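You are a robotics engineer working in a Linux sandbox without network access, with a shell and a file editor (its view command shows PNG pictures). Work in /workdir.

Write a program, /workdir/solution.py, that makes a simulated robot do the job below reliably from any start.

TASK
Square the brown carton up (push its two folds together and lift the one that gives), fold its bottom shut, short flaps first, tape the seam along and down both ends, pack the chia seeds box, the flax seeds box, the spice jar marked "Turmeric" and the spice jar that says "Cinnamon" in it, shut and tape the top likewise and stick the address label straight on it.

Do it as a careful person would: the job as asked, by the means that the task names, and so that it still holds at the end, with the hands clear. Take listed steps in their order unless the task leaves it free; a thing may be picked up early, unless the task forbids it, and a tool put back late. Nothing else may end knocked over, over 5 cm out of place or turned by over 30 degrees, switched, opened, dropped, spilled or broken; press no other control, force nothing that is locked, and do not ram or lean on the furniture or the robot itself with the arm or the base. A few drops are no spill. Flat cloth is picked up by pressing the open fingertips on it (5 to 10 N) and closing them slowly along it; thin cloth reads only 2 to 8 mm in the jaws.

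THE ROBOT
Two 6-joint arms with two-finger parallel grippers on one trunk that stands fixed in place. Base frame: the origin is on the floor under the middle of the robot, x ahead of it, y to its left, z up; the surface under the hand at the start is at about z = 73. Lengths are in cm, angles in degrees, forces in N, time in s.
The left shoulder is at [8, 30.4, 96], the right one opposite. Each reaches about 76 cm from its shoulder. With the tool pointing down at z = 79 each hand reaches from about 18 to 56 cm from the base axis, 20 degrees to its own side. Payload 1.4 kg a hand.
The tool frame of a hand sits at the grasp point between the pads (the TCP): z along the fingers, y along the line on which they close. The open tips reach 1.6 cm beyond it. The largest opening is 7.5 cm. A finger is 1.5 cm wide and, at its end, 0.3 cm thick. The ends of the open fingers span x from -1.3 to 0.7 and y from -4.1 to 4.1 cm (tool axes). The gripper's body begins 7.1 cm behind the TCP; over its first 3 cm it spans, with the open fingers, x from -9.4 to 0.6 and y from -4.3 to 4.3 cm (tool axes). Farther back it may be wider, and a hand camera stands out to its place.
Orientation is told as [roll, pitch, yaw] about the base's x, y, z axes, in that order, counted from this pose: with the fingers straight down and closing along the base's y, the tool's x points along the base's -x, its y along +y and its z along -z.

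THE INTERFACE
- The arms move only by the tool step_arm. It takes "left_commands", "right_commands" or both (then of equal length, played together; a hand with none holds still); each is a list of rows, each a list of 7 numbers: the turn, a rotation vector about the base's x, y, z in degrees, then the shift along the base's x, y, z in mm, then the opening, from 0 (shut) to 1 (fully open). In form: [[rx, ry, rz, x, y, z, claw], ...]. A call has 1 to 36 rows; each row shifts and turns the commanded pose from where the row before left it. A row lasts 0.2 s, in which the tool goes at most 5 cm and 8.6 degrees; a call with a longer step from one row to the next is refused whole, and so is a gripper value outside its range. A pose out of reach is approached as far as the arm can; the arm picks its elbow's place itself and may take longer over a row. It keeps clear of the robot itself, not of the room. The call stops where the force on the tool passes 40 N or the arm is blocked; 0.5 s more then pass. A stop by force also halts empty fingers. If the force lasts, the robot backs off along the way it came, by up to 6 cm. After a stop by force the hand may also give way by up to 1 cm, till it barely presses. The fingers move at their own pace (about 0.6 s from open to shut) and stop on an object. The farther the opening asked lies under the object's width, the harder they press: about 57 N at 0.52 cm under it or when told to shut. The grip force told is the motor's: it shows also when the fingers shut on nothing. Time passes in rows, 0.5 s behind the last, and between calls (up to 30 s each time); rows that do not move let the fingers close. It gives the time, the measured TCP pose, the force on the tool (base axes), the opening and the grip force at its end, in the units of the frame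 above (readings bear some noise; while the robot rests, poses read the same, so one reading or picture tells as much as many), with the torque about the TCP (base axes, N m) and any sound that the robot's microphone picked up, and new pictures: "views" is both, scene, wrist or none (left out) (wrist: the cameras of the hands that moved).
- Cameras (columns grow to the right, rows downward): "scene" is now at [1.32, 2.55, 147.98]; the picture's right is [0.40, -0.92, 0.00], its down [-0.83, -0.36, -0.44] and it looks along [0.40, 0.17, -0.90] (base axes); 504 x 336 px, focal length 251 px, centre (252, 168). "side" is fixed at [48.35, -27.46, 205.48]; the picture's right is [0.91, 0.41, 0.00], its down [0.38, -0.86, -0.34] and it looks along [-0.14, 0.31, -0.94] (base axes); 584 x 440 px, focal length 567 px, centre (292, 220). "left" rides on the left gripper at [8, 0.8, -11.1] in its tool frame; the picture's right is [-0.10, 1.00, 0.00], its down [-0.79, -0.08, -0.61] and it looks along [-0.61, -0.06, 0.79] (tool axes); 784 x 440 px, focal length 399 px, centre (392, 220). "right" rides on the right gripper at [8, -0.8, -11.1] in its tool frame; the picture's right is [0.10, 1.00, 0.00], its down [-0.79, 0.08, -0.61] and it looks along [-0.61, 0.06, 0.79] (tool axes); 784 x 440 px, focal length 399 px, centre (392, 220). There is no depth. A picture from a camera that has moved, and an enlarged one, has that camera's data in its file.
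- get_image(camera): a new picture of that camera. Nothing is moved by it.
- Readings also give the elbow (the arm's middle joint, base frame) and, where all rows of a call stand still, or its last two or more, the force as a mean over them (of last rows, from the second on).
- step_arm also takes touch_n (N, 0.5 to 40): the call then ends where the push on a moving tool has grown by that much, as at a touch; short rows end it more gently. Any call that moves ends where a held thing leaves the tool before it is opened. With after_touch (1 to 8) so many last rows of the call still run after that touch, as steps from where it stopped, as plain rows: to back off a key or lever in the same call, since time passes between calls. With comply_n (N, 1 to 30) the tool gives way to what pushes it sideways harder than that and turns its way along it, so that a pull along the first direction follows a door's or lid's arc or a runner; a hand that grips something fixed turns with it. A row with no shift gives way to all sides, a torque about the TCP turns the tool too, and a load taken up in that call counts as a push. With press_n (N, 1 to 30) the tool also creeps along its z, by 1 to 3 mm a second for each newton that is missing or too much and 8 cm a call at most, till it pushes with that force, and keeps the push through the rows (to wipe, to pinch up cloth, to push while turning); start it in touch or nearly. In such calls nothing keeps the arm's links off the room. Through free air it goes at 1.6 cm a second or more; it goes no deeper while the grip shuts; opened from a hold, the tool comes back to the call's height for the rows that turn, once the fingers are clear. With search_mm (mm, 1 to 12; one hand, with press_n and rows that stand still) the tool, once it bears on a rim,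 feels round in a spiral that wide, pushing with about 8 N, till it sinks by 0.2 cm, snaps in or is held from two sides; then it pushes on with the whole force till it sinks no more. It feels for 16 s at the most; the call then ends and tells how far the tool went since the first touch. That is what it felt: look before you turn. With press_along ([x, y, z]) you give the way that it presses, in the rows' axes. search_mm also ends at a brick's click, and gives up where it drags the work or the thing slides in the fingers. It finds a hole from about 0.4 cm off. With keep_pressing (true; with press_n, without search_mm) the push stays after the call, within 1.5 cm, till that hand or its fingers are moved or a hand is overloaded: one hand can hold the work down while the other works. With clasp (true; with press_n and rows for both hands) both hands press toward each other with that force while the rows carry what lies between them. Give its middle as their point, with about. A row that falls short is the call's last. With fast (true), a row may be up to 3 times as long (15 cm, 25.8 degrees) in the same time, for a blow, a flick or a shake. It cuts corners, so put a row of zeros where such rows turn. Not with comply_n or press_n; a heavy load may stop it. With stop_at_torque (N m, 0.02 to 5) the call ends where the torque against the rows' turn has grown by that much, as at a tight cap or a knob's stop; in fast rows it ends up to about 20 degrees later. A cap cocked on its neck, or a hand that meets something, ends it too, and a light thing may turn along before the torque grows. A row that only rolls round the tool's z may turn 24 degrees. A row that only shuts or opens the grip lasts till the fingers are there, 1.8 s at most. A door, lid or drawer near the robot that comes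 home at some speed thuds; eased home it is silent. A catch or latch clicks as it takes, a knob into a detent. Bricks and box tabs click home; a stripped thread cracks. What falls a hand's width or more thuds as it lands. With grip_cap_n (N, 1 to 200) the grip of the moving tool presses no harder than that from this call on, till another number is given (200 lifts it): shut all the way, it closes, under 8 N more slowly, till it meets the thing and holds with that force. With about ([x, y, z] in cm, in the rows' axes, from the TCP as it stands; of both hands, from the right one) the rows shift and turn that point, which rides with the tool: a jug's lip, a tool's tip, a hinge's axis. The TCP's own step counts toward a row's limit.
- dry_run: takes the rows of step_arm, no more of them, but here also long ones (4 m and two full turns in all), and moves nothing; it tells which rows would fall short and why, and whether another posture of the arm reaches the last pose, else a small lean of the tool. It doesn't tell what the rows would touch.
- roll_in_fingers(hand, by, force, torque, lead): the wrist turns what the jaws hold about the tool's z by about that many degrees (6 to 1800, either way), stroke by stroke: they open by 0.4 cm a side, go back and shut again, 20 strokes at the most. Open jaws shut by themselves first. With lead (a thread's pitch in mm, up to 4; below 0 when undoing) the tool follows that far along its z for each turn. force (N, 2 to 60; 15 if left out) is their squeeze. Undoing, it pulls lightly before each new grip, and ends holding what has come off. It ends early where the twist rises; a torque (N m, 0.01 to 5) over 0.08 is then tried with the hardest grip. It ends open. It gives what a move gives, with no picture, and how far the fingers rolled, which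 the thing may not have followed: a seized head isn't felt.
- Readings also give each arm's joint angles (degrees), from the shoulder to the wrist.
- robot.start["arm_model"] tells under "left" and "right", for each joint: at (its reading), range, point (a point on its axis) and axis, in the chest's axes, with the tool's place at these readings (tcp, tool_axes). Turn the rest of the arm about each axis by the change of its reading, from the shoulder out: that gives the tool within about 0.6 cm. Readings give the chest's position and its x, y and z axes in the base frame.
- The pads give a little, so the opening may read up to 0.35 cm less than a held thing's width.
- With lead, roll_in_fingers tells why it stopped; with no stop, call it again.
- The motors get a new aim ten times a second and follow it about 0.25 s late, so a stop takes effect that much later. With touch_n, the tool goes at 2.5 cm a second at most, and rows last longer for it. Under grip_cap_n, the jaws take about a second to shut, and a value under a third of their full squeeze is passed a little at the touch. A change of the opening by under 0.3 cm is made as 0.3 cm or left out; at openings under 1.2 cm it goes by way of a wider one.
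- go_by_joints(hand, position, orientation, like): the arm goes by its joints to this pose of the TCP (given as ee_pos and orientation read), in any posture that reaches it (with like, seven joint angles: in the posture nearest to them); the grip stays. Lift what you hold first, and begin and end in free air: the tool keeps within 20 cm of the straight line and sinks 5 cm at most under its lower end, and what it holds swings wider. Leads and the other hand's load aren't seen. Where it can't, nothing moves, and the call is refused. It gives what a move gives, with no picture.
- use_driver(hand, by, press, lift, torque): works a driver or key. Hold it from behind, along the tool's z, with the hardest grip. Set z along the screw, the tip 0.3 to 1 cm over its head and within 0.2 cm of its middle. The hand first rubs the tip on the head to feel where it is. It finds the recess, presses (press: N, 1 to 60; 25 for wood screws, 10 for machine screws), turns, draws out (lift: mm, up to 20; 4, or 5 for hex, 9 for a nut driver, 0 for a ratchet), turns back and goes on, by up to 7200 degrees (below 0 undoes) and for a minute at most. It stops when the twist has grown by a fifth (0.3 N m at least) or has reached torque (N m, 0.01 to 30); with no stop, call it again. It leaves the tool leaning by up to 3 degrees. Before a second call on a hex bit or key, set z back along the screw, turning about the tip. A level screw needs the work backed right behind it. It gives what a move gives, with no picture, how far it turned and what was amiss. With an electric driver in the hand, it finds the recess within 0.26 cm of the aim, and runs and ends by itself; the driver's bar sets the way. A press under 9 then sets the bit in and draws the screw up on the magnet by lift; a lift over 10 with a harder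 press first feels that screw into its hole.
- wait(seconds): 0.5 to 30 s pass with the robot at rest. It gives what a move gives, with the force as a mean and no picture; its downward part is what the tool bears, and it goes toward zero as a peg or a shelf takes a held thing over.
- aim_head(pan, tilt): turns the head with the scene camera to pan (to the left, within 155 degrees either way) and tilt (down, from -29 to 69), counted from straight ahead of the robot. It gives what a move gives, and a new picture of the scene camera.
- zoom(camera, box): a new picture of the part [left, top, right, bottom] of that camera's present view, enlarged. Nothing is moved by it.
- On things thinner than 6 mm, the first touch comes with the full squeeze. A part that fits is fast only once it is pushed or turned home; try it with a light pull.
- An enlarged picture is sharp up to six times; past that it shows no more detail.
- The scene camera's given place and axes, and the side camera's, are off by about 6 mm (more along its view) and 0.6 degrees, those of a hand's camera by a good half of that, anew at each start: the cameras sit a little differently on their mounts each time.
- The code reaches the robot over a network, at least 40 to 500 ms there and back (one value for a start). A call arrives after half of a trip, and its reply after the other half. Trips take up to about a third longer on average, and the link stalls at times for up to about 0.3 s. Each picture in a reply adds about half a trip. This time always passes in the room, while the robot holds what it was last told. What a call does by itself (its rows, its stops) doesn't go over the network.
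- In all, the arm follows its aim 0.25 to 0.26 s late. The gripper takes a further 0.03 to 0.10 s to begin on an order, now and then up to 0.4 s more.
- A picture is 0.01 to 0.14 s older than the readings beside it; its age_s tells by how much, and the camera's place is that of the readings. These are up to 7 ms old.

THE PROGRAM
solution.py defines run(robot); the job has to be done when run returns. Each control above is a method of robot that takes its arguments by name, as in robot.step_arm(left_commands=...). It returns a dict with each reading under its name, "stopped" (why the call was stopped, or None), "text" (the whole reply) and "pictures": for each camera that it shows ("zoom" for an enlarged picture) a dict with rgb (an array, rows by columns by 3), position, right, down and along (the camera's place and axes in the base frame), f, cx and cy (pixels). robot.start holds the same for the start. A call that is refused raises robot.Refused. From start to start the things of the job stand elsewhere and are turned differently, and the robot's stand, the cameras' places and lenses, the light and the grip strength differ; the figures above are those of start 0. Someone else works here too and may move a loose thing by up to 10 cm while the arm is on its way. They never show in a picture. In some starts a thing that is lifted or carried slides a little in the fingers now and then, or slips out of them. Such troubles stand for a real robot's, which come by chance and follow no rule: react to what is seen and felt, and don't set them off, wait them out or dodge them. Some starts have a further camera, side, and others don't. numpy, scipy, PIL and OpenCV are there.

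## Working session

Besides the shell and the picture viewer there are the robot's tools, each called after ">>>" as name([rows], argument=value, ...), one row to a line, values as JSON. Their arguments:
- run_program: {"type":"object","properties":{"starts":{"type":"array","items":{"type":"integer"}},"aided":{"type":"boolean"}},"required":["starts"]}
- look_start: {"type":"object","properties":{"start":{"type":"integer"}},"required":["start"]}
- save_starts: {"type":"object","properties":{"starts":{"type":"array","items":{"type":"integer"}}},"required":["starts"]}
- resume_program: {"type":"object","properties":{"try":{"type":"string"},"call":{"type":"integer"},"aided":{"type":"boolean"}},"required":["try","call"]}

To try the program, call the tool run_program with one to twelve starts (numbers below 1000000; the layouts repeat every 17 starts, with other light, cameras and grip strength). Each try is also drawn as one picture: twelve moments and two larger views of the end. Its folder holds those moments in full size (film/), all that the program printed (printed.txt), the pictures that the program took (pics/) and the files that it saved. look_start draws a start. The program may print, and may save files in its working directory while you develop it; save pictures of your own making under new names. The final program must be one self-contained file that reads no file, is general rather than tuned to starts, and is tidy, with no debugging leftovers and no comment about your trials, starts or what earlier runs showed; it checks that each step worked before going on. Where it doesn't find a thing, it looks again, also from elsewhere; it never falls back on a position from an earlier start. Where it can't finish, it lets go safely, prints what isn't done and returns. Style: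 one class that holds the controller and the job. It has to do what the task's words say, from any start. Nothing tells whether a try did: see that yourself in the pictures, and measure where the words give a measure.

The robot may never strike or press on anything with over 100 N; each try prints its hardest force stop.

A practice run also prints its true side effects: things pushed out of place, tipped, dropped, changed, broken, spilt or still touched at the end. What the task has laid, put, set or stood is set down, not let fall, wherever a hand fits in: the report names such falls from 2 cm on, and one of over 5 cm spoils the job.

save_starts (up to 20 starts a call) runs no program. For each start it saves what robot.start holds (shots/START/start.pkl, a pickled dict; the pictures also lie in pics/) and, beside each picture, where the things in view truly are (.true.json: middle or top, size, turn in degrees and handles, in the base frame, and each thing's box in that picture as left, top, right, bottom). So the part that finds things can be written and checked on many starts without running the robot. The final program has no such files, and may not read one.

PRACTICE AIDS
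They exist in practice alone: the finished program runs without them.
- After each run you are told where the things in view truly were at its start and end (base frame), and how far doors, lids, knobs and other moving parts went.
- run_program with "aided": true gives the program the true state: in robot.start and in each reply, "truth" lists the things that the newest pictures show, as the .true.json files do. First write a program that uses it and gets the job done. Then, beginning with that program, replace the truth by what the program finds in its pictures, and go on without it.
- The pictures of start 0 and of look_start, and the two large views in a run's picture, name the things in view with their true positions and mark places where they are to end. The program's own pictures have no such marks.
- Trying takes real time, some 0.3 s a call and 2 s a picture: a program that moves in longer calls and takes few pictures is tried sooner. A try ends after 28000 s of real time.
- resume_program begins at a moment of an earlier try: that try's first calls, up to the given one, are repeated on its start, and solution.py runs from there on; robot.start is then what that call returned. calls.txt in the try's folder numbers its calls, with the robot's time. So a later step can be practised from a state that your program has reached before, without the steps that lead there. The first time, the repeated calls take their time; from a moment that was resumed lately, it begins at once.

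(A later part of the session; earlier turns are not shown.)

View /workdir/runs/017_start3/film.png

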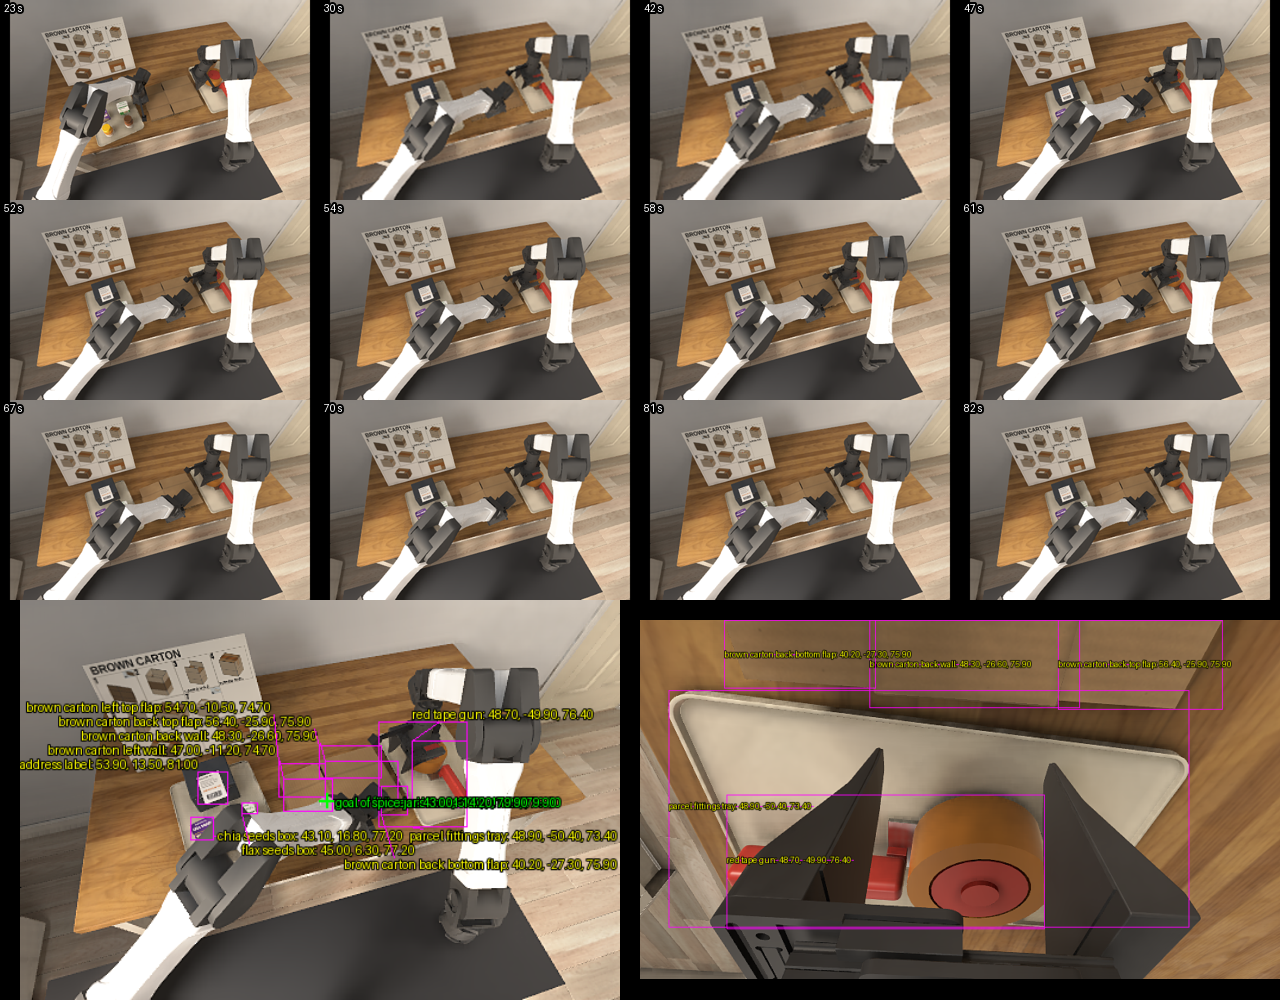

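```bash
cd /workdir; cat runs/017_start3/printed.txt; cat runs/017_start3/calls.txt | cut -c1-150 | tail -50; cat shots/3/pics/*scene.true.json | python3 -c "
import json,sys
d=json.load(sys.stdin)
for t in (d if isinstance(d,list) else d.get('things',d)): print(t)
"; ls shots/3/pics; ls view
```

```text
probe n -10.98 h 1.04
probe n -11.07 h 1.02
probe n -11.22 h 0.99
probe n -11.67 h 0.36
[25] pin |l p 34.9 -14.6 74.6 dp -0.1 0.2 -0.2 dR 1 F 0.7 -1.1 12.1 w 0.0 |r p 48.9 -37.5 75.4 dp 0.2 0.1 0.8 dR 0 F -0.8 0.4 3.3 w 7.49
[28] arc 2 |l p 34.9 -14.5 74.6 dp -0.2 0.3 -0.2 dR 1 F 0.7 -0.5 12.1 w 0.0 |r p 48.8 -36.5 75.3 dp 0.1 0.5 0.5 dR 2 F 1.4 -6.5 2.8 w 7.49
    [('', [47.2, -14.3, 73.2]), ('left wall', 2.0)]
[30] arc 6 |l p 34.9 -14.5 74.6 dp -0.2 0.3 -0.2 dR 1 F 0.7 -1.0 12.6 w 0.0 |r p 48.8 -36.4 75.4 dp 0.1 0.5 -0.3 dR 2 F 2.6 -6.4 -0.1 w 7.49
    [('', [47.2, -14.3, 73.2]), ('left wall', 2.4)]
[32] arc 10 |l p 34.9 -14.4 74.5 dp -0.2 0.4 -0.2 dR 1 F -0.7 -0.5 12.8 w 0.0 |r p 48.9 -36.2 76.3 dp 0.3 0.6 -0.3 dR 2 F 1.7 -4.9 -1.2 w 7.49
    [('', [47.2, -14.1, 73.2]), ('left wall', 6.0)]
[34] arc 15 |l p 34.9 -14.4 74.5 dp -0.2 0.4 -0.2 dR 1 F 0.1 -0.1 12.8 w 0.0 |r p 49.0 -35.9 77.3 dp 0.4 0.6 -0.4 dR 2 F 1.3 -4.7 -1.0 w 7.49
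    [('', [47.2, -14.0, 73.2]), ('left wall', 10.5)]
[36] arc 20 |l p 34.9 -14.4 74.5 dp -0.2 0.4 -0.2 dR 1 F -0.4 -0.6 12.4 w 0.0 |r p 49.0 -35.6 78.3 dp 0.4 0.5 -0.4 dR 2 F 1.4 -4.0 -1.2 w 7.49
    [('', [47.2, -14.0, 73.2]), ('left wall', 14.7)]
[38] arc 28 |l p 34.9 -14.3 74.5 dp -0.1 0.5 -0.2 dR 1 F 0.0 -0.8 12.1 w 0.0 |r p 49.0 -34.9 80.2 dp 0.5 0.6 -0.2 dR 2 F 2.4 -4.4 -0.6 w 7.49
    [('', [47.2, -13.9, 73.2]), ('left wall', 23.5)]
[40] arc 36 |l p 34.9 -14.3 74.5 dp -0.2 0.5 -0.2 dR 1 F 0.5 -0.6 12.5 w 0.0 |r p 49.0 -33.9 81.9 dp 0.5 0.6 -0.1 dR 2 F 1.9 -5.5 0.1 w 7.49
    [('', [47.2, -13.8, 73.2]), ('left wall', 31.9)]
    [('', [47.2, -13.8, 73.2]), ('left wall', 10.4)]
    [('', [47.2, -13.8, 73.2]), ('left wall', 10.4)]
    [('', [47.2, -13.8, 73.2]), ('left wall', 10.4)]
1 1.4 s aim_head
2 4.7 s step_arm
3 6.9 s step_arm
4 8.7 s step_arm
5 10.1 s step_arm
6 11.5 s step_arm
7 12.9 s step_arm
8 14.3 s step_arm
9 15.9 s step_arm
10 17.7 s step_arm
11 19.1 s step_arm
12 20.6 s step_arm
13 21.9 s step_arm
14 23.4 s step_arm
15 25.0 s step_arm
16 26.2 s step_arm
17 29.6 s step_arm
18 32.8 s step_arm
19 34.2 s step_arm
20 36.6 s step_arm
21 38.0 s step_arm
22 40.4 s step_arm
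23 41.8 s step_arm
24 44.2 s step_arm
25 46.6 s step_arm
26 47.0 s get_image
27 47.4 s zoom
28 49.6 s step_arm
29 49.9 s get_image
30 51.6 s step_arm
31 51.9 s get_image
32 53.7 s step_arm
33 54.0 s get_image
34 55.9 s step_arm
35 56.2 s get_image
36 58.2 s step_arm
37 58.5 s get_image
38 60.7 s step_arm
39 61.0 s get_image
40 63.1 s step_arm
41 63.4 s get_image
42 63.9 s zoom
43 66.6 s step_arm
44 66.9 s get_image
45 69.9 s step_arm
46 70.2 s get_image
47 81.1 s wait
48 81.4 s get_image
{'name': 'brown carton', 'centre': [47.2, -14.4, 73.2], 'size': [18.0, 9.6, 0.4], 'yaw': -86.0, 'tilt': 0, 'foot_top_z': [73.0, 73.3]}
{'name': 'chia seeds box', 'centre': [43.1, 16.8, 77.2], 'size': [5.6, 3.6, 7.4], 'yaw': -76.0, 'tilt': 0, 'foot_top_z': [73.5, 80.9], 'box': [192, 162, 213, 185]}
{'name': 'brown carton inside', 'top': [43.0, -14.6, 79.8], 'size': [16.8, 11.8], 'yaw': -86.0}
{'name': 'flax seeds box', 'centre': [45.0, 6.3, 77.2], 'size': [5.6, 3.6, 7.4], 'yaw': -85.0, 'tilt': 0, 'foot_top_z': [73.5, 80.9], 'box': [227, 158, 245, 180]}
{'name': 'spice jar', 'centre': [34.7, 15.1, 77.0], 'size': [4.3, 4.3, 7.0], 'yaw': -70.0, 'tilt': 0, 'foot_top_z': [73.5, 80.5], 'box': [198, 194, 214, 209]}
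{'name': 'spice jar', 'centre': [36.6, 4.7, 77.0], 'size': [4.3, 4.3, 7.0], 'yaw': -88.0, 'tilt': 0, 'foot_top_z': [73.5, 80.5], 'box': [233, 190, 247, 204]}
{'name': 'address label', 'centre': [53.9, 13.5, 81.0], 'size': [5.8, 9.0, 0.0], 'yaw': -80.0, 'tilt': 0, 'foot_top_z': [80.9, 81.1], 'box': [206, 127, 226, 152]}
{'name': 'lid', 'centre': [34.7, 15.1, 79.9], 'size': [3.9, 3.9, 1.8], 'yaw': -70.0, 'tilt': 0, 'foot_top_z': [79.0, 80.8], 'box': [197, 187, 211, 201]}
{'name': 'lid', 'centre': [36.6, 4.7, 79.9], 'size': [3.9, 3.9, 1.8], 'yaw': -88.0, 'tilt': 0, 'foot_top_z': [79.0, 80.8], 'box': [233, 182, 246, 196]}
{'name': 'brown carton left bottom flap', 'centre': [39.3, -12.3, 73.8], 'handles': [[37.0, -14.6, 73.9]], 'moves': 'turns', 'axis': [0.06, -1.0, 0.03], 'pivot': [42.7, -12.1, 73.8], 'now': 0.0, 'shut_open': [90.0, 0.0], 'box': [274, 181, 316, 202]}
{'name': 'brown carton front bottom flap', 'centre': [39.1, -14.9, 73.2], 'handles': [[36.5, -12.1, 73.2]], 'moves': 'turns', 'axis': [-0.06, 1.0, 0.0], 'pivot': [42.4, -14.7, 73.2], 'now': 0.0, 'shut_open': [90.0, 0.0], 'box': [274, 183, 331, 203]}
{'name': 'parcel parts tray', 'centre': [47.9, 12.4, 73.4], 'size': [24.0, 35.0, 0.9], 'yaw': -80.0, 'tilt': 0, 'foot_top_z': [73.0, 73.9], 'box': [183, 124, 263, 221]}
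{'name': 'brown carton left wall', 'centre': [47.1, -11.9, 73.8], 'moves': 'turns', 'axis': [-1.0, -0.06, 0.0], 'pivot': [47.5, -18.4, 73.8], 'now': 2.0, 'shut_open': [90.0, 0.0], 'box': [271, 158, 313, 183]}
{'name': 'brown carton back bottom flap', 'centre': [39.9, -27.8, 74.0], 'handles': [[37.6, -30.9, 74.0]], 'moves': 'turns', 'axis': [0.06, -1.0, 0.0], 'pivot': [43.2, -27.6, 74.0], 'now': 0.0, 'shut_open': [90.0, 0.0], 'box': [314, 180, 373, 201]}
{'name': 'label feeder', 'centre': [57.7, 14.1, 77.2], 'size': [12.0, 11.8, 7.5], 'yaw': -80.0, 'tilt': 0, 'foot_top_z': [73.5, 81.0], 'box': [196, 116, 235, 157]}
{'name': 'brown carton back wall', 'centre': [48.0, -27.3, 74.0], 'moves': 'turns', 'axis': [-1.0, -0.06, 0.0], 'pivot': [48.6, -36.3, 73.8], 'now': 178.0, 'shut_open': [90.0, 0.0], 'box': [311, 155, 369, 183]}
000_left.json
000_left.png
000_left.true.json
000_right.json
000_right.png
000_right.true.json
000_scene.json
000_scene.png
000_scene.true.json
000_side.json
000_side.png
000_side.true.json
a.png
b.png
```

```bash
cd /workdir; cat > exp/e12.py <<'E'
def run(robot):
    b=Bot(robot); b.tr=[]
    c=np.array([47.2,-13.8,73]); ya=math.radians(-86.3); e=np.array([math.cos(ya),math.sin(ya),0]); n=np.cross(Z,e)
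    L=c-9*e; mid=c+2*e+[0,0,5]
    tip=lambda h: b.pose(h)[0]+1.6*b.pose(h)[1][:,2]
    R={h:b.cmd[h][1] for h in ('left','right')}
    at=lambda h,T,F=(0,0,0):(T-1.6*R[h][:,2],R[h],np.array(F,float))
    def walls():
        b.call('get_image',camera='scene'); b.carton()
    arc=lambda th,dz=-.5: L+19*e+13*(math.cos(math.radians(th))*e+math.sin(math.radians(th))*Z)+dz*Z
    b.path({'right':[at('right',arc(42),-5*e)]},step=1,hold=1); walls()
    b.path({'right':[at('right',arc(30),-3*e),at('right',arc(18)+1*e)]},step=1,hold=1); walls()
    S=L+10*e-12*n
    b.path({'left':[at('left',tip('left')),at('left',S+1.5*Z)]},step=1)
    R['left']=rot(e,23)@R['left']; print(R['left'][:,2])
    S=L+10*e-10.5*n
    b.path({'left':[at('left',S-2*n+1.5*Z),at('left',S+1.3*Z),at('left',S+.4*Z),at('left',S+.4*Z,-12*Z)]},step=1,hold=1); b.show('pin')
    b.path({'right':[at('right',arc(th),-3*e) for th in range(20,61,5)]},step=1,hold=1); b.show('60'); walls()
    b.path({'right':[at('right',arc(th,-1),-3*e) for th in range(65,91,5)]},step=1,hold=1); b.show('90'); walls(); b.snap(mid)
    for top in (105,111):
        b.path({'right':[at('right',arc(th,-1),-3*e) for th in (95,100,top)]},step=1,hold=2); b.show(str(top)); walls()
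        b.path({'right':[at('right',arc(th,-1)) for th in (100,90,80)]},step=1,hold=2); walls()
    b.snap(mid)
    b.path({'left':[at('left',S+.4*Z),at('left',S-3*n+3*Z)]},step=1,hold=1); walls(); b.save()
E
./mk exp/e12.py 017_start3 41
```

```text
(no output)
```

>>> resume_program(try="017_start3", call=41, aided=true)

```text
start 3: the program ran to its end; ended at 102 s after 23 calls; force stops 0; side effects: kit carton right is still touched; kit carton back is still touched; kit carton back bottom is still touched; picture: runs/023_start3/film.png
truly, at the start (base frame, cm): brown carton middle [47.2, -14.4, 73.2], turned -86.0 degrees; chia seeds box middle [43.1, 16.8, 77.2], turned -76.0 degrees; brown carton inside top [43.0, -14.6, 79.8], turned -86.0 degrees; flax seeds box middle [45.0, 6.3, 77.2], turned -85.0 degrees; spice jar middle [34.7, 15.1, 77.0], turned -70.0 degrees; spice jar middle [36.6, 4.7, 77.0], turned -88.0 degrees; address label middle [53.9, 13.5, 81.0], turned -80.0 degrees; lid middle [34.7, 15.1, 79.9], turned -70.0 degrees; lid middle [36.6, 4.7, 79.9], turned -88.0 degrees; brown carton left bottom flap middle [39.3, -12.3, 73.8], turned to 0.0 degrees (shut 90.0, open 0.0); brown carton front bottom flap middle [39.1, -14.9, 73.2], turned to 0.0 degrees (shut 90.0, open 0.0); parcel parts tray middle [47.9, 12.4, 73.4], turned -80.0 degrees; brown carton left wall middle [47.1, -11.9, 73.8], turned to 2.0 degrees (shut 90.0, open 0.0); brown carton back bottom flap middle [39.9, -27.8, 74.0], turned to 0.0 degrees (shut 90.0, open 0.0); label feeder middle [57.7, 14.1, 77.2], turned -80.0 degrees; brown carton back wall middle [48.0, -27.3, 74.0], turned to 178.0 degrees (shut 90.0, open 0.0)
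truly, at the end (base frame, cm): brown carton middle [47.3, -13.5, 73.2], turned -84.0 degrees; chia seeds box middle [43.1, 16.8, 77.2], turned -76.0 degrees; brown carton inside top [43.1, -14.0, 79.9], turned -84.0 degrees; flax seeds box middle [45.0, 6.3, 77.2], turned -85.0 degrees; spice jar middle [34.7, 15.1, 77.0], turned -70.0 degrees; address label middle [53.9, 13.5, 81.0], turned -80.0 degrees; brown carton front bottom flap middle [39.2, -14.4, 73.2], turned to -0.0 degrees (shut 90.0, open 0.0); brown carton right wall middle [48.4, -24.1, 79.7], turned to 76.6 degrees (shut 90.0, open 0.0); brown carton back wall middle [47.6, -16.5, 86.2], turned to 103.4 degrees (shut 90.0, open 0.0); brown carton right bottom flap middle [40.7, -25.0, 79.6], turned to -0.0 degrees (shut 90.0, open 0.0); brown carton left bottom flap middle [38.8, -6.7, 79.7], turned to 0.4 degrees (shut 90.0, open 0.0); brown carton back bottom flap middle [39.5, -17.4, 86.2], turned to 0.0 degrees (shut 90.0, open 0.0); brown carton right top flap middle [56.1, -23.3, 79.6], turned to -0.0 degrees (shut 90.0, open 0.0); brown carton back top flap middle [55.7, -15.6, 86.2], turned to 0.0 degrees (shut 90.0, open 0.0); brown carton left wall middle [46.5, -5.9, 79.7], turned to 76.6 degrees (shut 90.0, open 0.0); brown carton front top flap middle [55.4, -12.7, 73.2], turned to 0.3 degrees (shut 90.0, open 0.0)
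truly, parts that move: brown carton left bottom flap turns from 90 (shut) to 0 (open) degrees: 0 at the start, 0 to 0.5 on the way, 0.4 at the end; brown carton front bottom flap turns from 90 (shut) to 0 (open) degrees: 0 at the start, -0.8 to 0 on the way, -0 at the end; brown carton left wall turns from 90 (shut) to 0 (open) degrees: 2 at the start, 2 to 109.3 on the way, 76.6 at the end; brown carton back bottom flap turns from 90 (shut) to 0 (open) degrees: 0 at the start, 0 to 0 on the way, 0 at the end; brown carton back wall turns from 90 (shut) to 0 (open) degrees: 178 at the start, 70.7 to 178 on the way, 103.4 at the end; brown carton right wall turns from 90 (shut) to 0 (open) degrees: 2 at the start, 2 to 109.3 on the way, 76.6 at the end; brown carton right bottom flap turns from 90 (shut) to 0 (open) degrees: -0 at the start, -0 to -0 on the way, -0 at the end; brown carton left top flap turns from 90 (shut) to 0 (open) degrees: 0 at the start, 0 to 0 on the way, 0 at the end
       C=[47.2, -13.8, 73.2] yaw -85.0 tilt 0 backB=0 backT=0 backW=143 frontB=-0 leftB=0 leftW=37 rightB=-0 rightW=37
       C=[47.2, -13.8, 73.2] yaw -85.0 tilt 0 backB=0 backT=0 backW=166 frontB=-0 leftB=0 leftW=14 rightB=-0 rightW=14
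[ 0.65 -0.21 -0.73]
[47] pin |l p 35.4 -14.9 74.3 dp -0.4 0.3 -0.3 dR 1 F -1.7 0.1 12.9 w 0.0 |r p 48.8 -37.0 78.2 dp 0.1 0.1 0.1 dR 0 F -0.5 0.0 0.2 w 7.49
[48] 60 |l p 35.4 -14.8 74.3 dp -0.3 0.3 -0.3 dR 1 F -0.6 1.6 11.4 w 0.0 |r p 48.2 -30.4 85.3 dp -0.1 -0.2 -0.0 dR 0 F 0.7 -4.2 1.2 w 7.49
       C=[47.3, -13.6, 73.2] yaw -84.0 tilt 0 backB=0 backT=0 backW=126 frontB=-0 frontT=0 leftB=0 leftT=0 leftW=54 rightB=-0 rightW=54
[50] 90 |l p 35.4 -14.8 74.3 dp -0.3 0.3 -0.3 dR 1 F -0.6 0.9 12.0 w 0.0 |r p 47.5 -23.3 87.8 dp -0.3 0.4 1.2 dR 1 F -0.7 -1.7 4.3 w 7.49
       C=[47.3, -13.6, 73.2] yaw -84.0 tilt 0 backB=0 backT=0 backW=92 frontB=-0 frontT=0 leftB=0 leftT=0 leftW=88 rightB=-0 rightW=88
[54] 105 |l p 35.5 -14.8 74.3 dp -0.3 0.3 -0.3 dR 1 F -0.3 0.5 11.0 w 0.0 |r p 47.2 -19.5 87.5 dp -0.5 0.8 1.3 dR 2 F -2.2 -1.1 4.7 w 7.49
       C=[47.3, -13.6, 73.2] yaw -84.0 tilt 0 backB=0 backT=0 backW=75 frontB=-1 frontT=0 leftB=0 leftW=105 rightB=-0 rightT=-0 rightW=105
       C=[47.3, -13.6, 73.2] yaw -84.0 tilt 0 backB=0 backT=0 backW=104 frontB=-0 frontT=0 leftB=0 leftW=76 rightB=-0 rightT=-0 rightW=76
[58] 111 |l p 35.5 -14.8 74.3 dp -0.3 0.3 -0.3 dR 1 F -0.1 0.2 11.5 w 0.0 |r p 47.1 -18.4 87.2 dp -0.5 0.6 1.4 dR 2 F -3.2 -2.9 4.7 w 7.49
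       C=[47.3, -13.5, 73.2] yaw -84.0 tilt 0 backB=0 backT=0 backW=71 frontB=-1 frontT=0 leftB=0 leftW=109 rightB=-0 rightT=-0 rightW=109
       C=[47.3, -13.5, 73.2] yaw -84.0 tilt 0 backB=0 backT=0 backW=103 frontB=-0 frontT=0 leftB=0 leftW=77 rightB=-0 rightT=-0 rightW=77
       C=[47.3, -13.5, 73.2] yaw -84.0 tilt 0 backB=0 backT=0 backW=103 frontB=-0 frontT=0 leftB=0 leftW=77 rightB=-0 rightT=-0 rightW=77
```

```bash
cd /workdir; cat > exp/e13.py <<'E'
def run(robot):
    b=Bot(robot); b.tr=[]
    c=np.array([47.3,-13.5,73]); ya=math.radians(-84); e=np.array([math.cos(ya),math.sin(ya),0]); n=np.cross(Z,e)
    L=c-9*e; mid=c+2*e+[0,0,5]
    tip=lambda h: b.pose(h)[0]+1.6*b.pose(h)[1][:,2]
    R={h:b.cmd[h][1] for h in ('left','right')}
    at=lambda h,T,F=(0,0,0):(T-1.6*R[h][:,2],R[h],np.array(F,float))
    def walls():
        b.call('get_image',camera='scene'); b.carton()
    arc=lambda th,dz=-.5: L+19*e+13*(math.cos(math.radians(th))*e+math.sin(math.radians(th))*Z)+dz*Z
    b.path({'right':[at('right',arc(80,-1)+3*e)]},step=1,hold=3); walls()
    for top in (112,118):
        b.path({'right':[at('right',arc(80,-2)+1*e)]+[at('right',arc(th,-2),-3*e) for th in (85,95,100,top)]},step=1,hold=2); b.show(str(top)); walls()
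        b.path({'right':[at('right',arc(th,-2)) for th in (100,90,80,72)]},step=1,hold=2); walls()
    b.snap(mid)
    S=tip('left')
    b.path({'left':[at('left',S+.2*Z),at('left',S-3*n+3*Z)]},step=1,hold=1); walls(); b.call('wait',seconds=20); walls(); b.save()
E
./mk exp/e13.py 023_start3 61; tail -8 runs/023_start3/calls.txt
```

```text
57 90.8 s get_image
58 94.2 s step_arm
59 94.4 s get_image
60 97.8 s step_arm
61 98.1 s get_image
62 98.5 s zoom
63 101.5 s step_arm
64 101.8 s get_image
```

>>> resume_program(try="023_start3", call=61, aided=true)

```text
start 3: the program ran to its end; ended at 144 s after 16 calls; force stops 0; side effects: kit carton right is still touched; kit carton right bottom is still touched; kit carton back is still touched; picture: runs/024_start3/film.png
truly, at the start (base frame, cm): brown carton middle [47.2, -14.4, 73.2], turned -86.0 degrees; chia seeds box middle [43.1, 16.8, 77.2], turned -76.0 degrees; brown carton inside top [43.0, -14.6, 79.8], turned -86.0 degrees; flax seeds box middle [45.0, 6.3, 77.2], turned -85.0 degrees; spice jar middle [34.7, 15.1, 77.0], turned -70.0 degrees; spice jar middle [36.6, 4.7, 77.0], turned -88.0 degrees; address label middle [53.9, 13.5, 81.0], turned -80.0 degrees; lid middle [34.7, 15.1, 79.9], turned -70.0 degrees; lid middle [36.6, 4.7, 79.9], turned -88.0 degrees; brown carton left bottom flap middle [39.3, -12.3, 73.8], turned to 0.0 degrees (shut 90.0, open 0.0); brown carton front bottom flap middle [39.1, -14.9, 73.2], turned to 0.0 degrees (shut 90.0, open 0.0); parcel parts tray middle [47.9, 12.4, 73.4], turned -80.0 degrees; brown carton left wall middle [47.1, -11.9, 73.8], turned to 2.0 degrees (shut 90.0, open 0.0); brown carton back bottom flap middle [39.9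, -27.8, 74.0], turned to 0.0 degrees (shut 90.0, open 0.0); label feeder middle [57.7, 14.1, 77.2], turned -80.0 degrees; brown carton back wall middle [48.0, -27.3, 74.0], turned to 178.0 degrees (shut 90.0, open 0.0)
truly, at the end (base frame, cm): brown carton middle [47.9, -12.5, 73.2], turned -84.0 degrees; chia seeds box middle [43.1, 16.8, 77.2], turned -76.0 degrees; brown carton inside top [43.7, -12.9, 79.9], turned -84.0 degrees; flax seeds box middle [45.0, 6.3, 77.2], turned -85.0 degrees; spice jar middle [34.7, 15.1, 77.0], turned -70.0 degrees; spice jar middle [36.6, 4.7, 77.0], turned -88.0 degrees; address label middle [53.9, 13.5, 81.0], turned -80.0 degrees; brown carton right wall middle [49.1, -24.4, 79.2], turned to 64.4 degrees (shut 90.0, open 0.0); brown carton front bottom flap middle [39.8, -13.3, 73.2], turned to -0.0 degrees (shut 90.0, open 0.0); brown carton back wall middle [48.5, -18.1, 85.3], turned to 115.6 degrees (shut 90.0, open 0.0); brown carton right bottom flap middle [41.4, -25.2, 79.1], turned to -0.0 degrees (shut 90.0, open 0.0); brown carton left bottom flap middle [39.6, -7.0, 79.3], turned to 0.4 degrees (shut 90.0, open 0.0); brown carton right top flap middle [56.8, -23.6, 79.1], turned to -0.0 degrees (shut 90.0, open 0.0); brown carton back bottom flap middle [40.4, -18.9, 85.3], turned to 0.0 degrees (shut 90.0, open 0.0); brown carton back top flap middle [56.6, -17.2, 85.3], turned to 0.0 degrees (shut 90.0, open 0.0); brown carton left wall middle [47.3, -6.2, 79.3], turned to 64.4 degrees (shut 90.0, open 0.0)
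truly, parts that move: brown carton left bottom flap turns from 90 (shut) to 0 (open) degrees: 0 at the start, 0 to 0.4 on the way, 0.4 at the end; brown carton front bottom flap turns from 90 (shut) to 0 (open) degrees: 0 at the start, -1.1 to 0 on the way, -0 at the end; brown carton left wall turns from 90 (shut) to 0 (open) degrees: 2 at the start, 2 to 127.3 on the way, 64.4 at the end; brown carton back bottom flap turns from 90 (shut) to 0 (open) degrees: 0 at the start, 0 to 0 on the way, 0 at the end; brown carton back wall turns from 90 (shut) to 0 (open) degrees: 178 at the start, 52.7 to 178 on the way, 115.6 at the end; brown carton right wall turns from 90 (shut) to 0 (open) degrees: 31.9 at the start, 14.3 to 127.3 on the way, 64.4 at the end; brown carton right bottom flap turns from 90 (shut) to 0 (open) degrees: -0 at the start, -0 to -0 on the way, -0 at the end; brown carton back top flap turns from 90 (shut) to 0 (open) degrees: 0 at the start, 0 to 0 on the way, 0 at the end
       C=[47.3, -13.5, 73.2] yaw -84.0 tilt 0 backB=0 backT=0 backW=116 frontB=-1 frontT=0 leftB=0 leftW=64 rightB=-0 rightW=64
[64] 112 |l p 35.5 -14.8 74.3 dp -0.3 0.3 -0.3 dR 1 F -0.3 1.4 11.9 w 0.0 |r p 46.9 -16.7 86.2 dp -0.9 1.8 1.6 dR 5 F -1.0 -1.1 3.3 w 7.49
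       backB=0 backT=0 backW=60 frontB=-1 frontT=0 leftB=0 leftW=120 rightB=-0 rightT=-0 rightW=120
       C=[47.3, -13.5, 73.2] yaw -84.0 tilt 0 backB=0 backT=0 backW=112 frontB=-1 frontT=1 leftB=0 leftW=68 rightB=-0 rightW=68
[68] 118 |l p 35.5 -14.8 74.3 dp -0.3 0.3 -0.3 dR 1 F -0.2 -0.5 10.9 w 0.0 |r p 46.9 -15.4 85.3 dp -0.8 1.9 1.3 dR 5 F -1.3 -0.1 2.9 w 7.49
       backB=0 backT=0 backW=53 frontB=-0 frontT=1 leftB=0 leftW=127 rightB=-0 rightT=-0 rightW=127
       C=[47.3, -13.5, 73.2] yaw -84.0 tilt 0 backB=0 backT=0 backW=110 frontB=-1 frontT=1 leftB=0 leftW=70 rightB=-0 rightW=70
       C=[47.8, -12.8, 73.2] yaw -84.0 tilt 0 backB=0 backT=0 backW=114 frontB=-0 leftB=0 leftW=66 rightB=-0 rightT=-0 rightW=66
       C=[47.9, -12.5, 73.2] yaw -84.0 tilt 0 backB=0 backT=0 backW=116 frontB=-0 leftB=0 leftW=64 rightB=-0 rightT=-0 rightW=64
```

```bash
cd /workdir; cat > exp/e13.py <<'E'
def run(robot):
    b=Bot(robot); b.tr=[]
    c=np.array([47.3,-13.5,73]); ya=math.radians(-84); e=np.array([math.cos(ya),math.sin(ya),0]); n=np.cross(Z,e)
    L=c-9*e; mid=c+2*e+[0,0,5]
    tip=lambda h: b.pose(h)[0]+1.6*b.pose(h)[1][:,2]
    R={h:b.cmd[h][1] for h in ('left','right')}
    at=lambda h,T,F=(0,0,0):(T-1.6*R[h][:,2],R[h],np.array(F,float))
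    def walls(tag=''):
        b.call('get_image',camera='scene'); print(tag,[t['now'] for t in b.tr if t['name'].endswith('right wall')],tip('right'),b.force('right'))
    arc=lambda th,dz=-.5: L+19*e+13*(math.cos(math.radians(th))*e+math.sin(math.radians(th))*Z)+dz*Z
    def back():
        b.path({'right':[at('right',arc(th,-1.5)) for th in (100,90,80,70,60,50,40,30)]+[at('right',arc(25,-1.5)+1.5*e)]},step=1.5,hold=2); walls('rest')
    def fwd(top):
        b.path({'right':[at('right',arc(th,-1.5),-2*e) for th in range(30,top+1,10)]},step=1.5,hold=2); walls('at')
    back(); fwd(120); b.call('wait',seconds=30); walls('held'); back(); fwd(150); b.snap(mid); back(); b.save()
E
./mk exp/e13.py 023_start3 59
```

```text
(no output)
```

>>> resume_program(try="023_start3", call=59, aided=true)

```text
start 3: the program ran to its end; ended at 158 s after 14 calls; force stops 0; side effects: kit carton front bottom is still touched; picture: runs/025_start3/film.png
truly, at the start (base frame, cm): brown carton middle [47.2, -14.4, 73.2], turned -86.0 degrees; chia seeds box middle [43.1, 16.8, 77.2], turned -76.0 degrees; brown carton inside top [43.0, -14.6, 79.8], turned -86.0 degrees; flax seeds box middle [45.0, 6.3, 77.2], turned -85.0 degrees; spice jar middle [34.7, 15.1, 77.0], turned -70.0 degrees; spice jar middle [36.6, 4.7, 77.0], turned -88.0 degrees; address label middle [53.9, 13.5, 81.0], turned -80.0 degrees; lid middle [34.7, 15.1, 79.9], turned -70.0 degrees; lid middle [36.6, 4.7, 79.9], turned -88.0 degrees; brown carton left bottom flap middle [39.3, -12.3, 73.8], turned to 0.0 degrees (shut 90.0, open 0.0); brown carton front bottom flap middle [39.1, -14.9, 73.2], turned to 0.0 degrees (shut 90.0, open 0.0); parcel parts tray middle [47.9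, 12.4, 73.4], turned -80.0 degrees; brown carton left wall middle [47.1, -11.9, 73.8], turned to 2.0 degrees (shut 90.0, open 0.0); brown carton back bottom flap middle [39.9, -27.8, 74.0], turned to 0.0 degrees (shut 90.0, open 0.0); label feeder middle [57.7, 14.1, 77.2], turned -80.0 degrees; brown carton back wall middle [48.0, -27.3, 74.0], turned to 178.0 degrees (shut 90.0, open 0.0)
truly, at the end (base frame, cm): brown carton middle [47.3, -13.3, 73.2], turned -83.0 degrees; chia seeds box middle [43.1, 16.8, 77.2], turned -76.0 degrees; brown carton inside top [43.1, -13.8, 79.8], turned -83.0 degrees; flax seeds box middle [45.0, 6.4, 77.2], turned -83.0 degrees; spice jar middle [34.7, 15.1, 77.0], turned -70.0 degrees; spice jar middle [36.6, 4.7, 77.0], turned -88.0 degrees; address label middle [53.9, 13.5, 81.0], turned -80.0 degrees; brown carton front bottom flap middle [39.2, -14.2, 73.2], turned to -0.0 degrees (shut 90.0, open 0.0); brown carton right bottom flap middle [40.7, -23.3, 79.8], turned to -0.0 degrees (shut 90.0, open 0.0); brown carton left bottom flap middle [38.6, -5.1, 79.9], turned to 0.4 degrees (shut 90.0, open 0.0); brown carton back bottom flap middle [39.2, -14.2, 86.5], turned to 0.0 degrees (shut 90.0, open 0.0); red tape gun middle [48.7, -49.9, 76.4], turned 1.0 degrees; brown carton right wall middle [48.3, -22.4, 79.9], turned to 89.8 degrees (shut 90.0, open 0.0); parcel fittings tray middle [48.9, -50.4, 73.4], turned -89.0 degrees; brown carton left wall middle [46.2, -4.2, 79.9], turned to 89.8 degrees (shut 90.0, open 0.0); brown carton right top flap middle [56.0, -21.5, 79.8], turned to -0.0 degrees (shut 90.0, open 0.0)
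truly, parts that move: brown carton left bottom flap turns from 90 (shut) to 0 (open) degrees: 0 at the start, 0 to 0.4 on the way, 0.4 at the end; brown carton front bottom flap turns from 90 (shut) to 0 (open) degrees: 0 at the start, -0.8 to 0 on the way, -0 at the end; brown carton left wall turns from 90 (shut) to 0 (open) degrees: 2 at the start, 2 to 135 on the way, 89.8 at the end; brown carton back bottom flap turns from 90 (shut) to 0 (open) degrees: 0 at the start, 0 to 0 on the way, 0 at the end; brown carton back wall turns from 90 (shut) to 0 (open) degrees: 178 at the start, 45 to 178 on the way, 45 at the end; brown carton right wall turns from 90 (shut) to 0 (open) degrees: 31.9 at the start, 14.3 to 135 on the way, 89.8 at the end; brown carton right bottom flap turns from 90 (shut) to 0 (open) degrees: -0 at the start, -0 to -0 on the way, -0 at the end; brown carton back top flap turns from 90 (shut) to 0 (open) degrees: 0 at the start, 0 to 0 on the way, 0 at the end
rest [37.6] [ 49.6  -36.6   77.09] [-0.8 -0.6  0.3]
at [124.5] [ 47.9  -16.54  83.29] [ 1.3 -2.   0.4]
held [125.0] [ 47.83 -16.46  83.23] [ 0.4 -1.9  0.6]
rest [80.5] [ 49.73 -36.44  77.14] [-1.   0.7  1. ]
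at [135.0] [ 48.31 -16.04  80.36] [  2.6 -10.   10.2]
rest [89.8] [ 49.77 -36.35  77.26] [-0.7  1.2  0.2]
```

```bash
cd /workdir
cat > exp/e13.py <<'E'
def run(robot):
    b=Bot(robot); b.tr=[]
    c=np.array([47.3,-13.5,73]); ya=math.radians(-84); e=np.array([math.cos(ya),math.sin(ya),0]); n=np.cross(Z,e)
    L=c-9*e; mid=c+2*e+[0,0,5]
    tip=lambda h: b.pose(h)[0]+1.6*b.pose(h)[1][:,2]
    R={h:b.cmd[h][1] for h in ('left','right')}
    at=lambda h,T,F=(0,0,0):(T-1.6*R[h][:,2],R[h],np.array(F,float))
    def walls(tag=''):
        b.call('get_image',camera='scene'); print(tag,[t['now'] for t in b.tr if t['name'].endswith('right wall')],b.force('right'),b.last['clock'])
    arc=lambda th,dz=-.5: L+19*e+13*(math.cos(math.radians(th))*e+math.sin(math.radians(th))*Z)+dz*Z
    def back(top):
        b.path({'right':[at('right',arc(th,-1.5)) for th in range(top,29,-10)]+[at('right',arc(25,-1.5)+1.5*e)]},step=2.5,hold=2); walls('   rest')
    def fwd(top):
        b.path({'right':[at('right',arc(th,-1.5),-2*e) for th in range(30,top+1,10)]},step=2.5,hold=2); walls('at')
    back(100)
    for top,w in ((90,10),(90,30),(90,60),(110,0),(110,10),(110,60),(120,0),(120,10),(120,30)):
        fwd(top)
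        while w>0: b.call('wait',seconds=min(30,w)); w-=30
        back(top)
    b.call('wait',seconds=30); walls('later'); b.call('wait',seconds=30); walls('later'); b.save()
E
./mk exp/e13.py 023_start3 59
```

```text
(no output)
```

>>> resume_program(try="023_start3", call=59, aided=true)

```text
start 3: the program ran to its end; ended at 443 s after 51 calls; force stops 0; side effects: kit carton front bottom is still touched; picture: runs/026_start3/film.png
truly, at the start (base frame, cm): brown carton middle [47.2, -14.4, 73.2], turned -86.0 degrees; chia seeds box middle [43.1, 16.8, 77.2], turned -76.0 degrees; brown carton inside top [43.0, -14.6, 79.8], turned -86.0 degrees; flax seeds box middle [45.0, 6.3, 77.2], turned -85.0 degrees; spice jar middle [34.7, 15.1, 77.0], turned -70.0 degrees; spice jar middle [36.6, 4.7, 77.0], turned -88.0 degrees; address label middle [53.9, 13.5, 81.0], turned -80.0 degrees; lid middle [34.7, 15.1, 79.9], turned -70.0 degrees; lid middle [36.6, 4.7, 79.9], turned -88.0 degrees; brown carton left bottom flap middle [39.3, -12.3, 73.8], turned to 0.0 degrees (shut 90.0, open 0.0); brown carton front bottom flap middle [39.1, -14.9, 73.2], turned to 0.0 degrees (shut 90.0, open 0.0); parcel parts tray middle [47.9, 12.4, 73.4], turned -80.0 degrees; brown carton left wall middle [47.1, -11.9, 73.8], turned to 2.0 degrees (shut 90.0, open 0.0); brown carton back bottom flap middle [39.9, -27.8, 74.0], turned to 0.0 degrees (shut 90.0, open 0.0); label feeder middle [57.7, 14.1, 77.2], turned -80.0 degrees; brown carton back wall middle [48.0, -27.3, 74.0], turned to 178.0 degrees (shut 90.0, open 0.0)
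truly, at the end (base frame, cm): brown carton middle [47.3, -13.4, 73.2], turned -84.0 degrees; chia seeds box middle [43.1, 16.8, 77.2], turned -76.0 degrees; brown carton inside top [43.1, -13.9, 79.8], turned -84.0 degrees; flax seeds box middle [45.0, 6.3, 77.2], turned -85.0 degrees; spice jar middle [34.7, 15.1, 77.0], turned -70.0 degrees; spice jar middle [36.6, 4.7, 77.0], turned -88.0 degrees; address label middle [53.9, 13.5, 81.0], turned -80.0 degrees; brown carton front bottom flap middle [39.2, -14.3, 73.2], turned to -0.0 degrees (shut 90.0, open 0.0); brown carton left bottom flap middle [38.7, -6.0, 79.8], turned to 0.4 degrees (shut 90.0, open 0.0); brown carton right bottom flap middle [40.7, -24.3, 79.8], turned to 0.0 degrees (shut 90.0, open 0.0); brown carton back bottom flap middle [39.4, -16.1, 86.4], turned to 0.0 degrees (shut 90.0, open 0.0); brown carton right wall middle [48.4, -23.4, 79.8], turned to 82.3 degrees (shut 90.0, open 0.0); red tape gun middle [48.7, -49.9, 76.4], turned 1.0 degrees; brown carton right top flap middle [56.1, -22.6, 79.8], turned to -0.0 degrees (shut 90.0, open 0.0); parcel fittings tray middle [48.9, -50.4, 73.4], turned -89.0 degrees; brown carton left wall middle [46.4, -5.2, 79.8], turned to 82.3 degrees (shut 90.0, open 0.0)
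truly, parts that move: brown carton left bottom flap turns from 90 (shut) to 0 (open) degrees: 0 at the start, 0 to 0.4 on the way, 0.4 at the end; brown carton front bottom flap turns from 90 (shut) to 0 (open) degrees: 0 at the start, -0.8 to 0 on the way, -0 at the end; brown carton left wall turns from 90 (shut) to 0 (open) degrees: 2 at the start, 2 to 93.5 on the way, 82.3 at the end; brown carton back bottom flap turns from 90 (shut) to 0 (open) degrees: 0 at the start, 0 to 0 on the way, 0 at the end; brown carton back wall turns from 90 (shut) to 0 (open) degrees: 178 at the start, 53.6 to 178 on the way, 97.7 at the end; brown carton right wall turns from 90 (shut) to 0 (open) degrees: 109.3 at the start, 38.8 to 126.4 on the way, 82.3 at the end; brown carton right bottom flap turns from 90 (shut) to 0 (open) degrees: -0 at the start, -0 to -0 on the way, 0 at the end; brown carton right top flap turns from 90 (shut) to 0 (open) degrees: -0 at the start, -0 to -0 on the way, -0 at the end
   rest [38.8] [-1.2 -0.6  0.3] 98.0
at [92.1] [ 0.4 -2.1 -1.9] 101.2
   rest [57.9] [-2.2  0.8 -0.2] 115.3
at [93.0] [-0.2 -1.1 -1. ] 118.5
   rest [57.9] [-1.  -0.9  1. ] 152.6
at [93.5] [ 0.6 -0.6 -1.5] 155.8
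   rest [57.9] [-2.7  0.2  0.6] 220.7
at [114.4] [ 1.3 -1.4  0.9] 224.3
   rest [63.3] [-1.3  0.8  0.2] 227.9
at [114.2] [ 0.6 -0.9  0.5] 231.6
   rest [68.9] [-1.8  0.5 -0.3] 246.0
at [115.0] [ 0.8 -1.2  0.6] 249.7
   rest [70.3] [-1.6  0.5  0.1] 315.1
at [125.4] [-0.5 -0.5  0.8] 318.9
   rest [75.8] [-0.5 -0.5  0.4] 322.8
at [125.4] [-0.2 -1.2  1.1] 326.6
   rest [81.3] [-1.7  0.5  0.4] 341.2
at [126.1] [-1.  -1.1  1.1] 345.1
   rest [82.3] [-0.8 -0.1  0.1] 379.7
later [82.3] [-0.4  0.9  0.3] 411.0
later [82.3] [-1.   0.9 -0.7] 442.2
```

```bash
cd /workdir
tail -3 runs/025_start3/calls.txt
cat > exp/e14.py <<'E'
def run(robot):
    b=Bot(robot); b.tr=[]
    c=np.array([47.3,-13.3,73]); ya=math.radians(-83); e=np.array([math.cos(ya),math.sin(ya),0]); n=np.cross(Z,e)
    tip=lambda h: b.pose(h)[0]+1.6*b.pose(h)[1][:,2]
    R={h:b.cmd[h][1] for h in ('left','right')}
    at=lambda h,T,F=(0,0,0):(T-1.6*R[h][:,2],R[h],np.array(F,float))
    def walls(tag=''):
        b.call('get_image',camera='scene'); print(tag,tip('left'),tip('right'),b.force('left'),b.force('right')); b.carton()
    S=tip('left')
    b.path({'left':[at('left',S+.2*Z),at('left',S-4*n+3*Z),at('left',S-6*n+16*Z)],'right':[at('right',tip('right')+k*Z) for k in (0,5,12)]},step=2,grip={'right':0})
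    sg={'left':-1,'right':1}; H=list(sg)
    for h in H: R[h]=frame(-sg[h]*.62*e-.78*Z+.15*n,x=-n)@rot(Z,15*sg[h])
    A=c-3.5*n+6.85*Z
    two=lambda pts,gap,F:{h:[at(h,P+sg[h]*(9.33+gap)*e,-sg[h]*F*e) for P in pts] for h in H}
    b.path(two([A+10*Z-9*n,A+10*Z,A],2,0),hold=2); walls('beside')
    b.path(two([A],.25,0),step=.7); b.path(two([A],.25,3.5),hold=2); walls('axle'); b.save()
    for dz in (2,5,8,9.5):
        b.path(two([A+dz*Z],.25,3.5),step=1,hold=2); walls(dz)
    b.snap(A+5*Z); b.save()
E
./mk exp/e14.py 025_start3 73
```

```text
71 150.6 s zoom
72 156.9 s step_arm
73 157.2 s get_image
```

>>> resume_program(try="025_start3", call=73, aided=true)

```text
start 3: the program ran to its end; ended at 182 s after 16 calls; force stops 0; side effects: kit carton right is still touched; kit carton left is still touched; picture: runs/027_start3/film.png
truly, at the start (base frame, cm): brown carton middle [47.2, -14.4, 73.2], turned -86.0 degrees; chia seeds box middle [43.1, 16.8, 77.2], turned -76.0 degrees; brown carton inside top [43.0, -14.6, 79.8], turned -86.0 degrees; flax seeds box middle [45.0, 6.3, 77.2], turned -85.0 degrees; spice jar middle [34.7, 15.1, 77.0], turned -70.0 degrees; spice jar middle [36.6, 4.7, 77.0], turned -88.0 degrees; address label middle [53.9, 13.5, 81.0], turned -80.0 degrees; lid middle [34.7, 15.1, 79.9], turned -70.0 degrees; lid middle [36.6, 4.7, 79.9], turned -88.0 degrees; brown carton left bottom flap middle [39.3, -12.3, 73.8], turned to 0.0 degrees (shut 90.0, open 0.0); brown carton front bottom flap middle [39.1, -14.9, 73.2], turned to 0.0 degrees (shut 90.0, open 0.0); parcel parts tray middle [47.9, 12.4, 73.4], turned -80.0 degrees; brown carton left wall middle [47.1, -11.9, 73.8], turned to 2.0 degrees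 (shut 90.0, open 0.0); brown carton back bottom flap middle [39.9, -27.8, 74.0], turned to 0.0 degrees (shut 90.0, open 0.0); label feeder middle [57.7, 14.1, 77.2], turned -80.0 degrees; brown carton back wall middle [48.0, -27.3, 74.0], turned to 178.0 degrees (shut 90.0, open 0.0)
truly, at the end (base frame, cm): brown carton middle [41.0, -13.0, 81.1], turned -80.0 degrees; chia seeds box middle [43.1, 16.8, 77.2], turned -76.0 degrees; brown carton inside top [42.4, -12.5, 88.8], turned -80.0 degrees; flax seeds box middle [45.0, 6.4, 77.2], turned -83.0 degrees; spice jar middle [34.7, 15.1, 77.0], turned -70.0 degrees; spice jar middle [36.6, 4.7, 77.0], turned -88.0 degrees; address label middle [53.9, 13.5, 81.0], turned -80.0 degrees; brown carton right bottom flap middle [41.5, -23.2, 91.4], turned to -0.0 degrees (shut 90.0, open 0.0); brown carton left bottom flap middle [38.4, -5.1, 90.9], turned to 0.4 degrees (shut 90.0, open 0.0); brown carton right wall middle [47.1, -22.3, 86.2], turned to 78.4 degrees (shut 90.0, open 0.0); brown carton left wall middle [44.0, -4.3, 85.7], turned to 78.4 degrees (shut 90.0, open 0.0); brown carton back bottom flap middle [44.2, -14.5, 96.3], turned to 0.0 degrees (shut 90.0, open 0.0); brown carton back wall middle [50.1, -13.7, 90.8], turned to 101.6 degrees (shut 90.0, open 0.0); brown carton left top flap middle [49.6, -3.4, 80.4], turned to 0.0 degrees (shut 90.0, open 0.0); brown carton right top flap middle [52.8, -21.5, 80.9], turned to -0.0 degrees (shut 90.0, open 0.0); brown carton front bottom flap middle [35.1, -13.8, 86.6], turned to -0.0 degrees (shut 90.0, open 0.0)
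truly, parts that move: brown carton left bottom flap turns from 90 (shut) to 0 (open) degrees: 0 at the start, 0 to 0.4 on the way, 0.4 at the end; brown carton front bottom flap turns from 90 (shut) to 0 (open) degrees: 0 at the start, -0.8 to 0 on the way, -0 at the end; brown carton left wall turns from 90 (shut) to 0 (open) degrees: 2 at the start, 2 to 89.8 on the way, 78.4 at the end; brown carton back bottom flap turns from 90 (shut) to 0 (open) degrees: 0 at the start, 0 to 0 on the way, 0 at the end; brown carton back wall turns from 90 (shut) to 0 (open) degrees: 178 at the start, 45 to 178 on the way, 101.6 at the end; brown carton right wall turns from 90 (shut) to 0 (open) degrees: 109.3 at the start, 37.6 to 135 on the way, 78.4 at the end; brown carton right bottom flap turns from 90 (shut) to 0 (open) degrees: -0 at the start, -0 to -0 on the way, -0 at the end; brown carton right top flap turns from 90 (shut) to 0 (open) degrees: -0 at the start, -0 to -0 on the way, -0 at the end
beside [42.5  -2.54 80.15] [ 45.38 -25.04  80.13] [ 0.6 -0.6  0.1] [ 0.1 -0.5  0.9]
       C=[47.2, -13.3, 73.2] yaw -84.0 tilt 0 backB=0 backW=90 leftB=0 leftT=0 leftW=90 rightB=-0 rightT=-0 rightW=90
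axle [42.83 -4.38 80.4 ] [ 44.81 -23.16  79.68] [-1.3  3.   0.4] [ 1.  -3.4 -1.5]
       C=[47.1, -12.5, 73.3] yaw -84.0 tilt 1 backB=0 backW=99 leftB=0 leftT=0 leftW=81 rightB=-0 rightT=-0 rightW=81
2 [42.65 -4.26 81.51] [ 44.62 -23.01  81.35] [ 0.3  3.1 -1.8] [-0.8 -3.2 -0.5]
       C=[46.4, -12.6, 74.3] yaw -84.0 tilt 5 backB=0 backW=100 leftB=0 leftT=0 leftW=80 rightB=-0 rightT=-0 rightW=80
5 [42.77 -4.33 84.59] [ 44.64 -22.99  84.34] [-0.3  1.5 -0.4] [ 0.2 -2.  -1.2]
       C=[44.7, -12.7, 76.7] yaw -83.0 tilt 17 backB=0 backW=100 leftB=0 leftT=0 leftW=80 rightB=-0 rightT=-0 rightW=80
8 [42.62 -4.37 87.56] [ 44.94 -22.86  87.46] [1.8 0.8 0.6] [ 4.1 -2.3 -0.2]
       C=[42.6, -12.9, 79.4] yaw -80.0 tilt 32 backB=0 backW=101 leftB=0 leftT=0 leftW=79 rightB=-0 rightT=-0 rightW=79
9.5 [42.63 -4.38 89.11] [ 44.81 -22.83  88.92] [-0.1  2.  -1.2] [-0.5 -2.2 -2.3]
       C=[41.0, -13.0, 81.1] yaw -80.0 tilt 43 backB=0 backW=102 frontB=-0 leftB=0 leftT=0 leftW=78 rightB=-0 rightT=-0 rightW=78
```

```bash
cd /workdir; tail -3 runs/027_start3/calls.txt
cat > exp/e15.py <<'E'
def run(robot):
    b=Bot(robot); b.tr=[]
    c=np.array([47.3,-13.3,73]); ya=math.radians(-83); e=np.array([math.cos(ya),math.sin(ya),0]); n=np.cross(Z,e)
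    tip=lambda h: b.pose(h)[0]+1.6*b.pose(h)[1][:,2]
    R={h:b.cmd[h][1] for h in ('left','right')}
    at=lambda h,T,F=(0,0,0):(T-1.6*R[h][:,2],R[h],np.array(F,float))
    def walls(tag=''):
        b.call('get_image',camera='scene'); print(tag,tip('left'),tip('right'),b.force('left'),b.force('right'),[(t['centre'],t['yaw'],t['tilt']) for t in b.truth('brown carton')])
    sg={'left':-1,'right':1}; H=list(sg)
    A=c-3.5*n+6.85*Z
    two=lambda pts,gap,F:{h:[at(h,P+sg[h]*(9.33+gap)*e,-sg[h]*F*e) for P in pts] for h in H}
    b.path(two([A+12*Z],.25,3.5),step=1,hold=4); walls(12)
    b.path(two([A+12*Z-9*n],.25,3.5),step=1,hold=2); walls('back')
    r=16.5; piv=A-6.85*Z-9*n+r*math.cos(math.radians(80))*n
    for a in (80,90,100,108,114):
        b.path(two([piv+r*(-math.cos(math.radians(a))*n+math.sin(math.radians(a))*Z)],.25,3.5),step=1,hold=2); walls(a)
    P=piv+r*(-math.cos(math.radians(a))*n+math.sin(math.radians(a))*Z)
    b.path(two([P],.25,0),hold=1);b.path(two([P],2.5,0),hold=1); walls('free'); b.carton()
    b.path(two([P+5*Z],8,0),hold=1); b.snap(P); b.call('get_image',camera='side'); b.save()
E
./mk exp/e15.py 027_start3 88
```

```text
87 180.4 s get_image
88 180.8 s get_image
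89 181.2 s zoom
```

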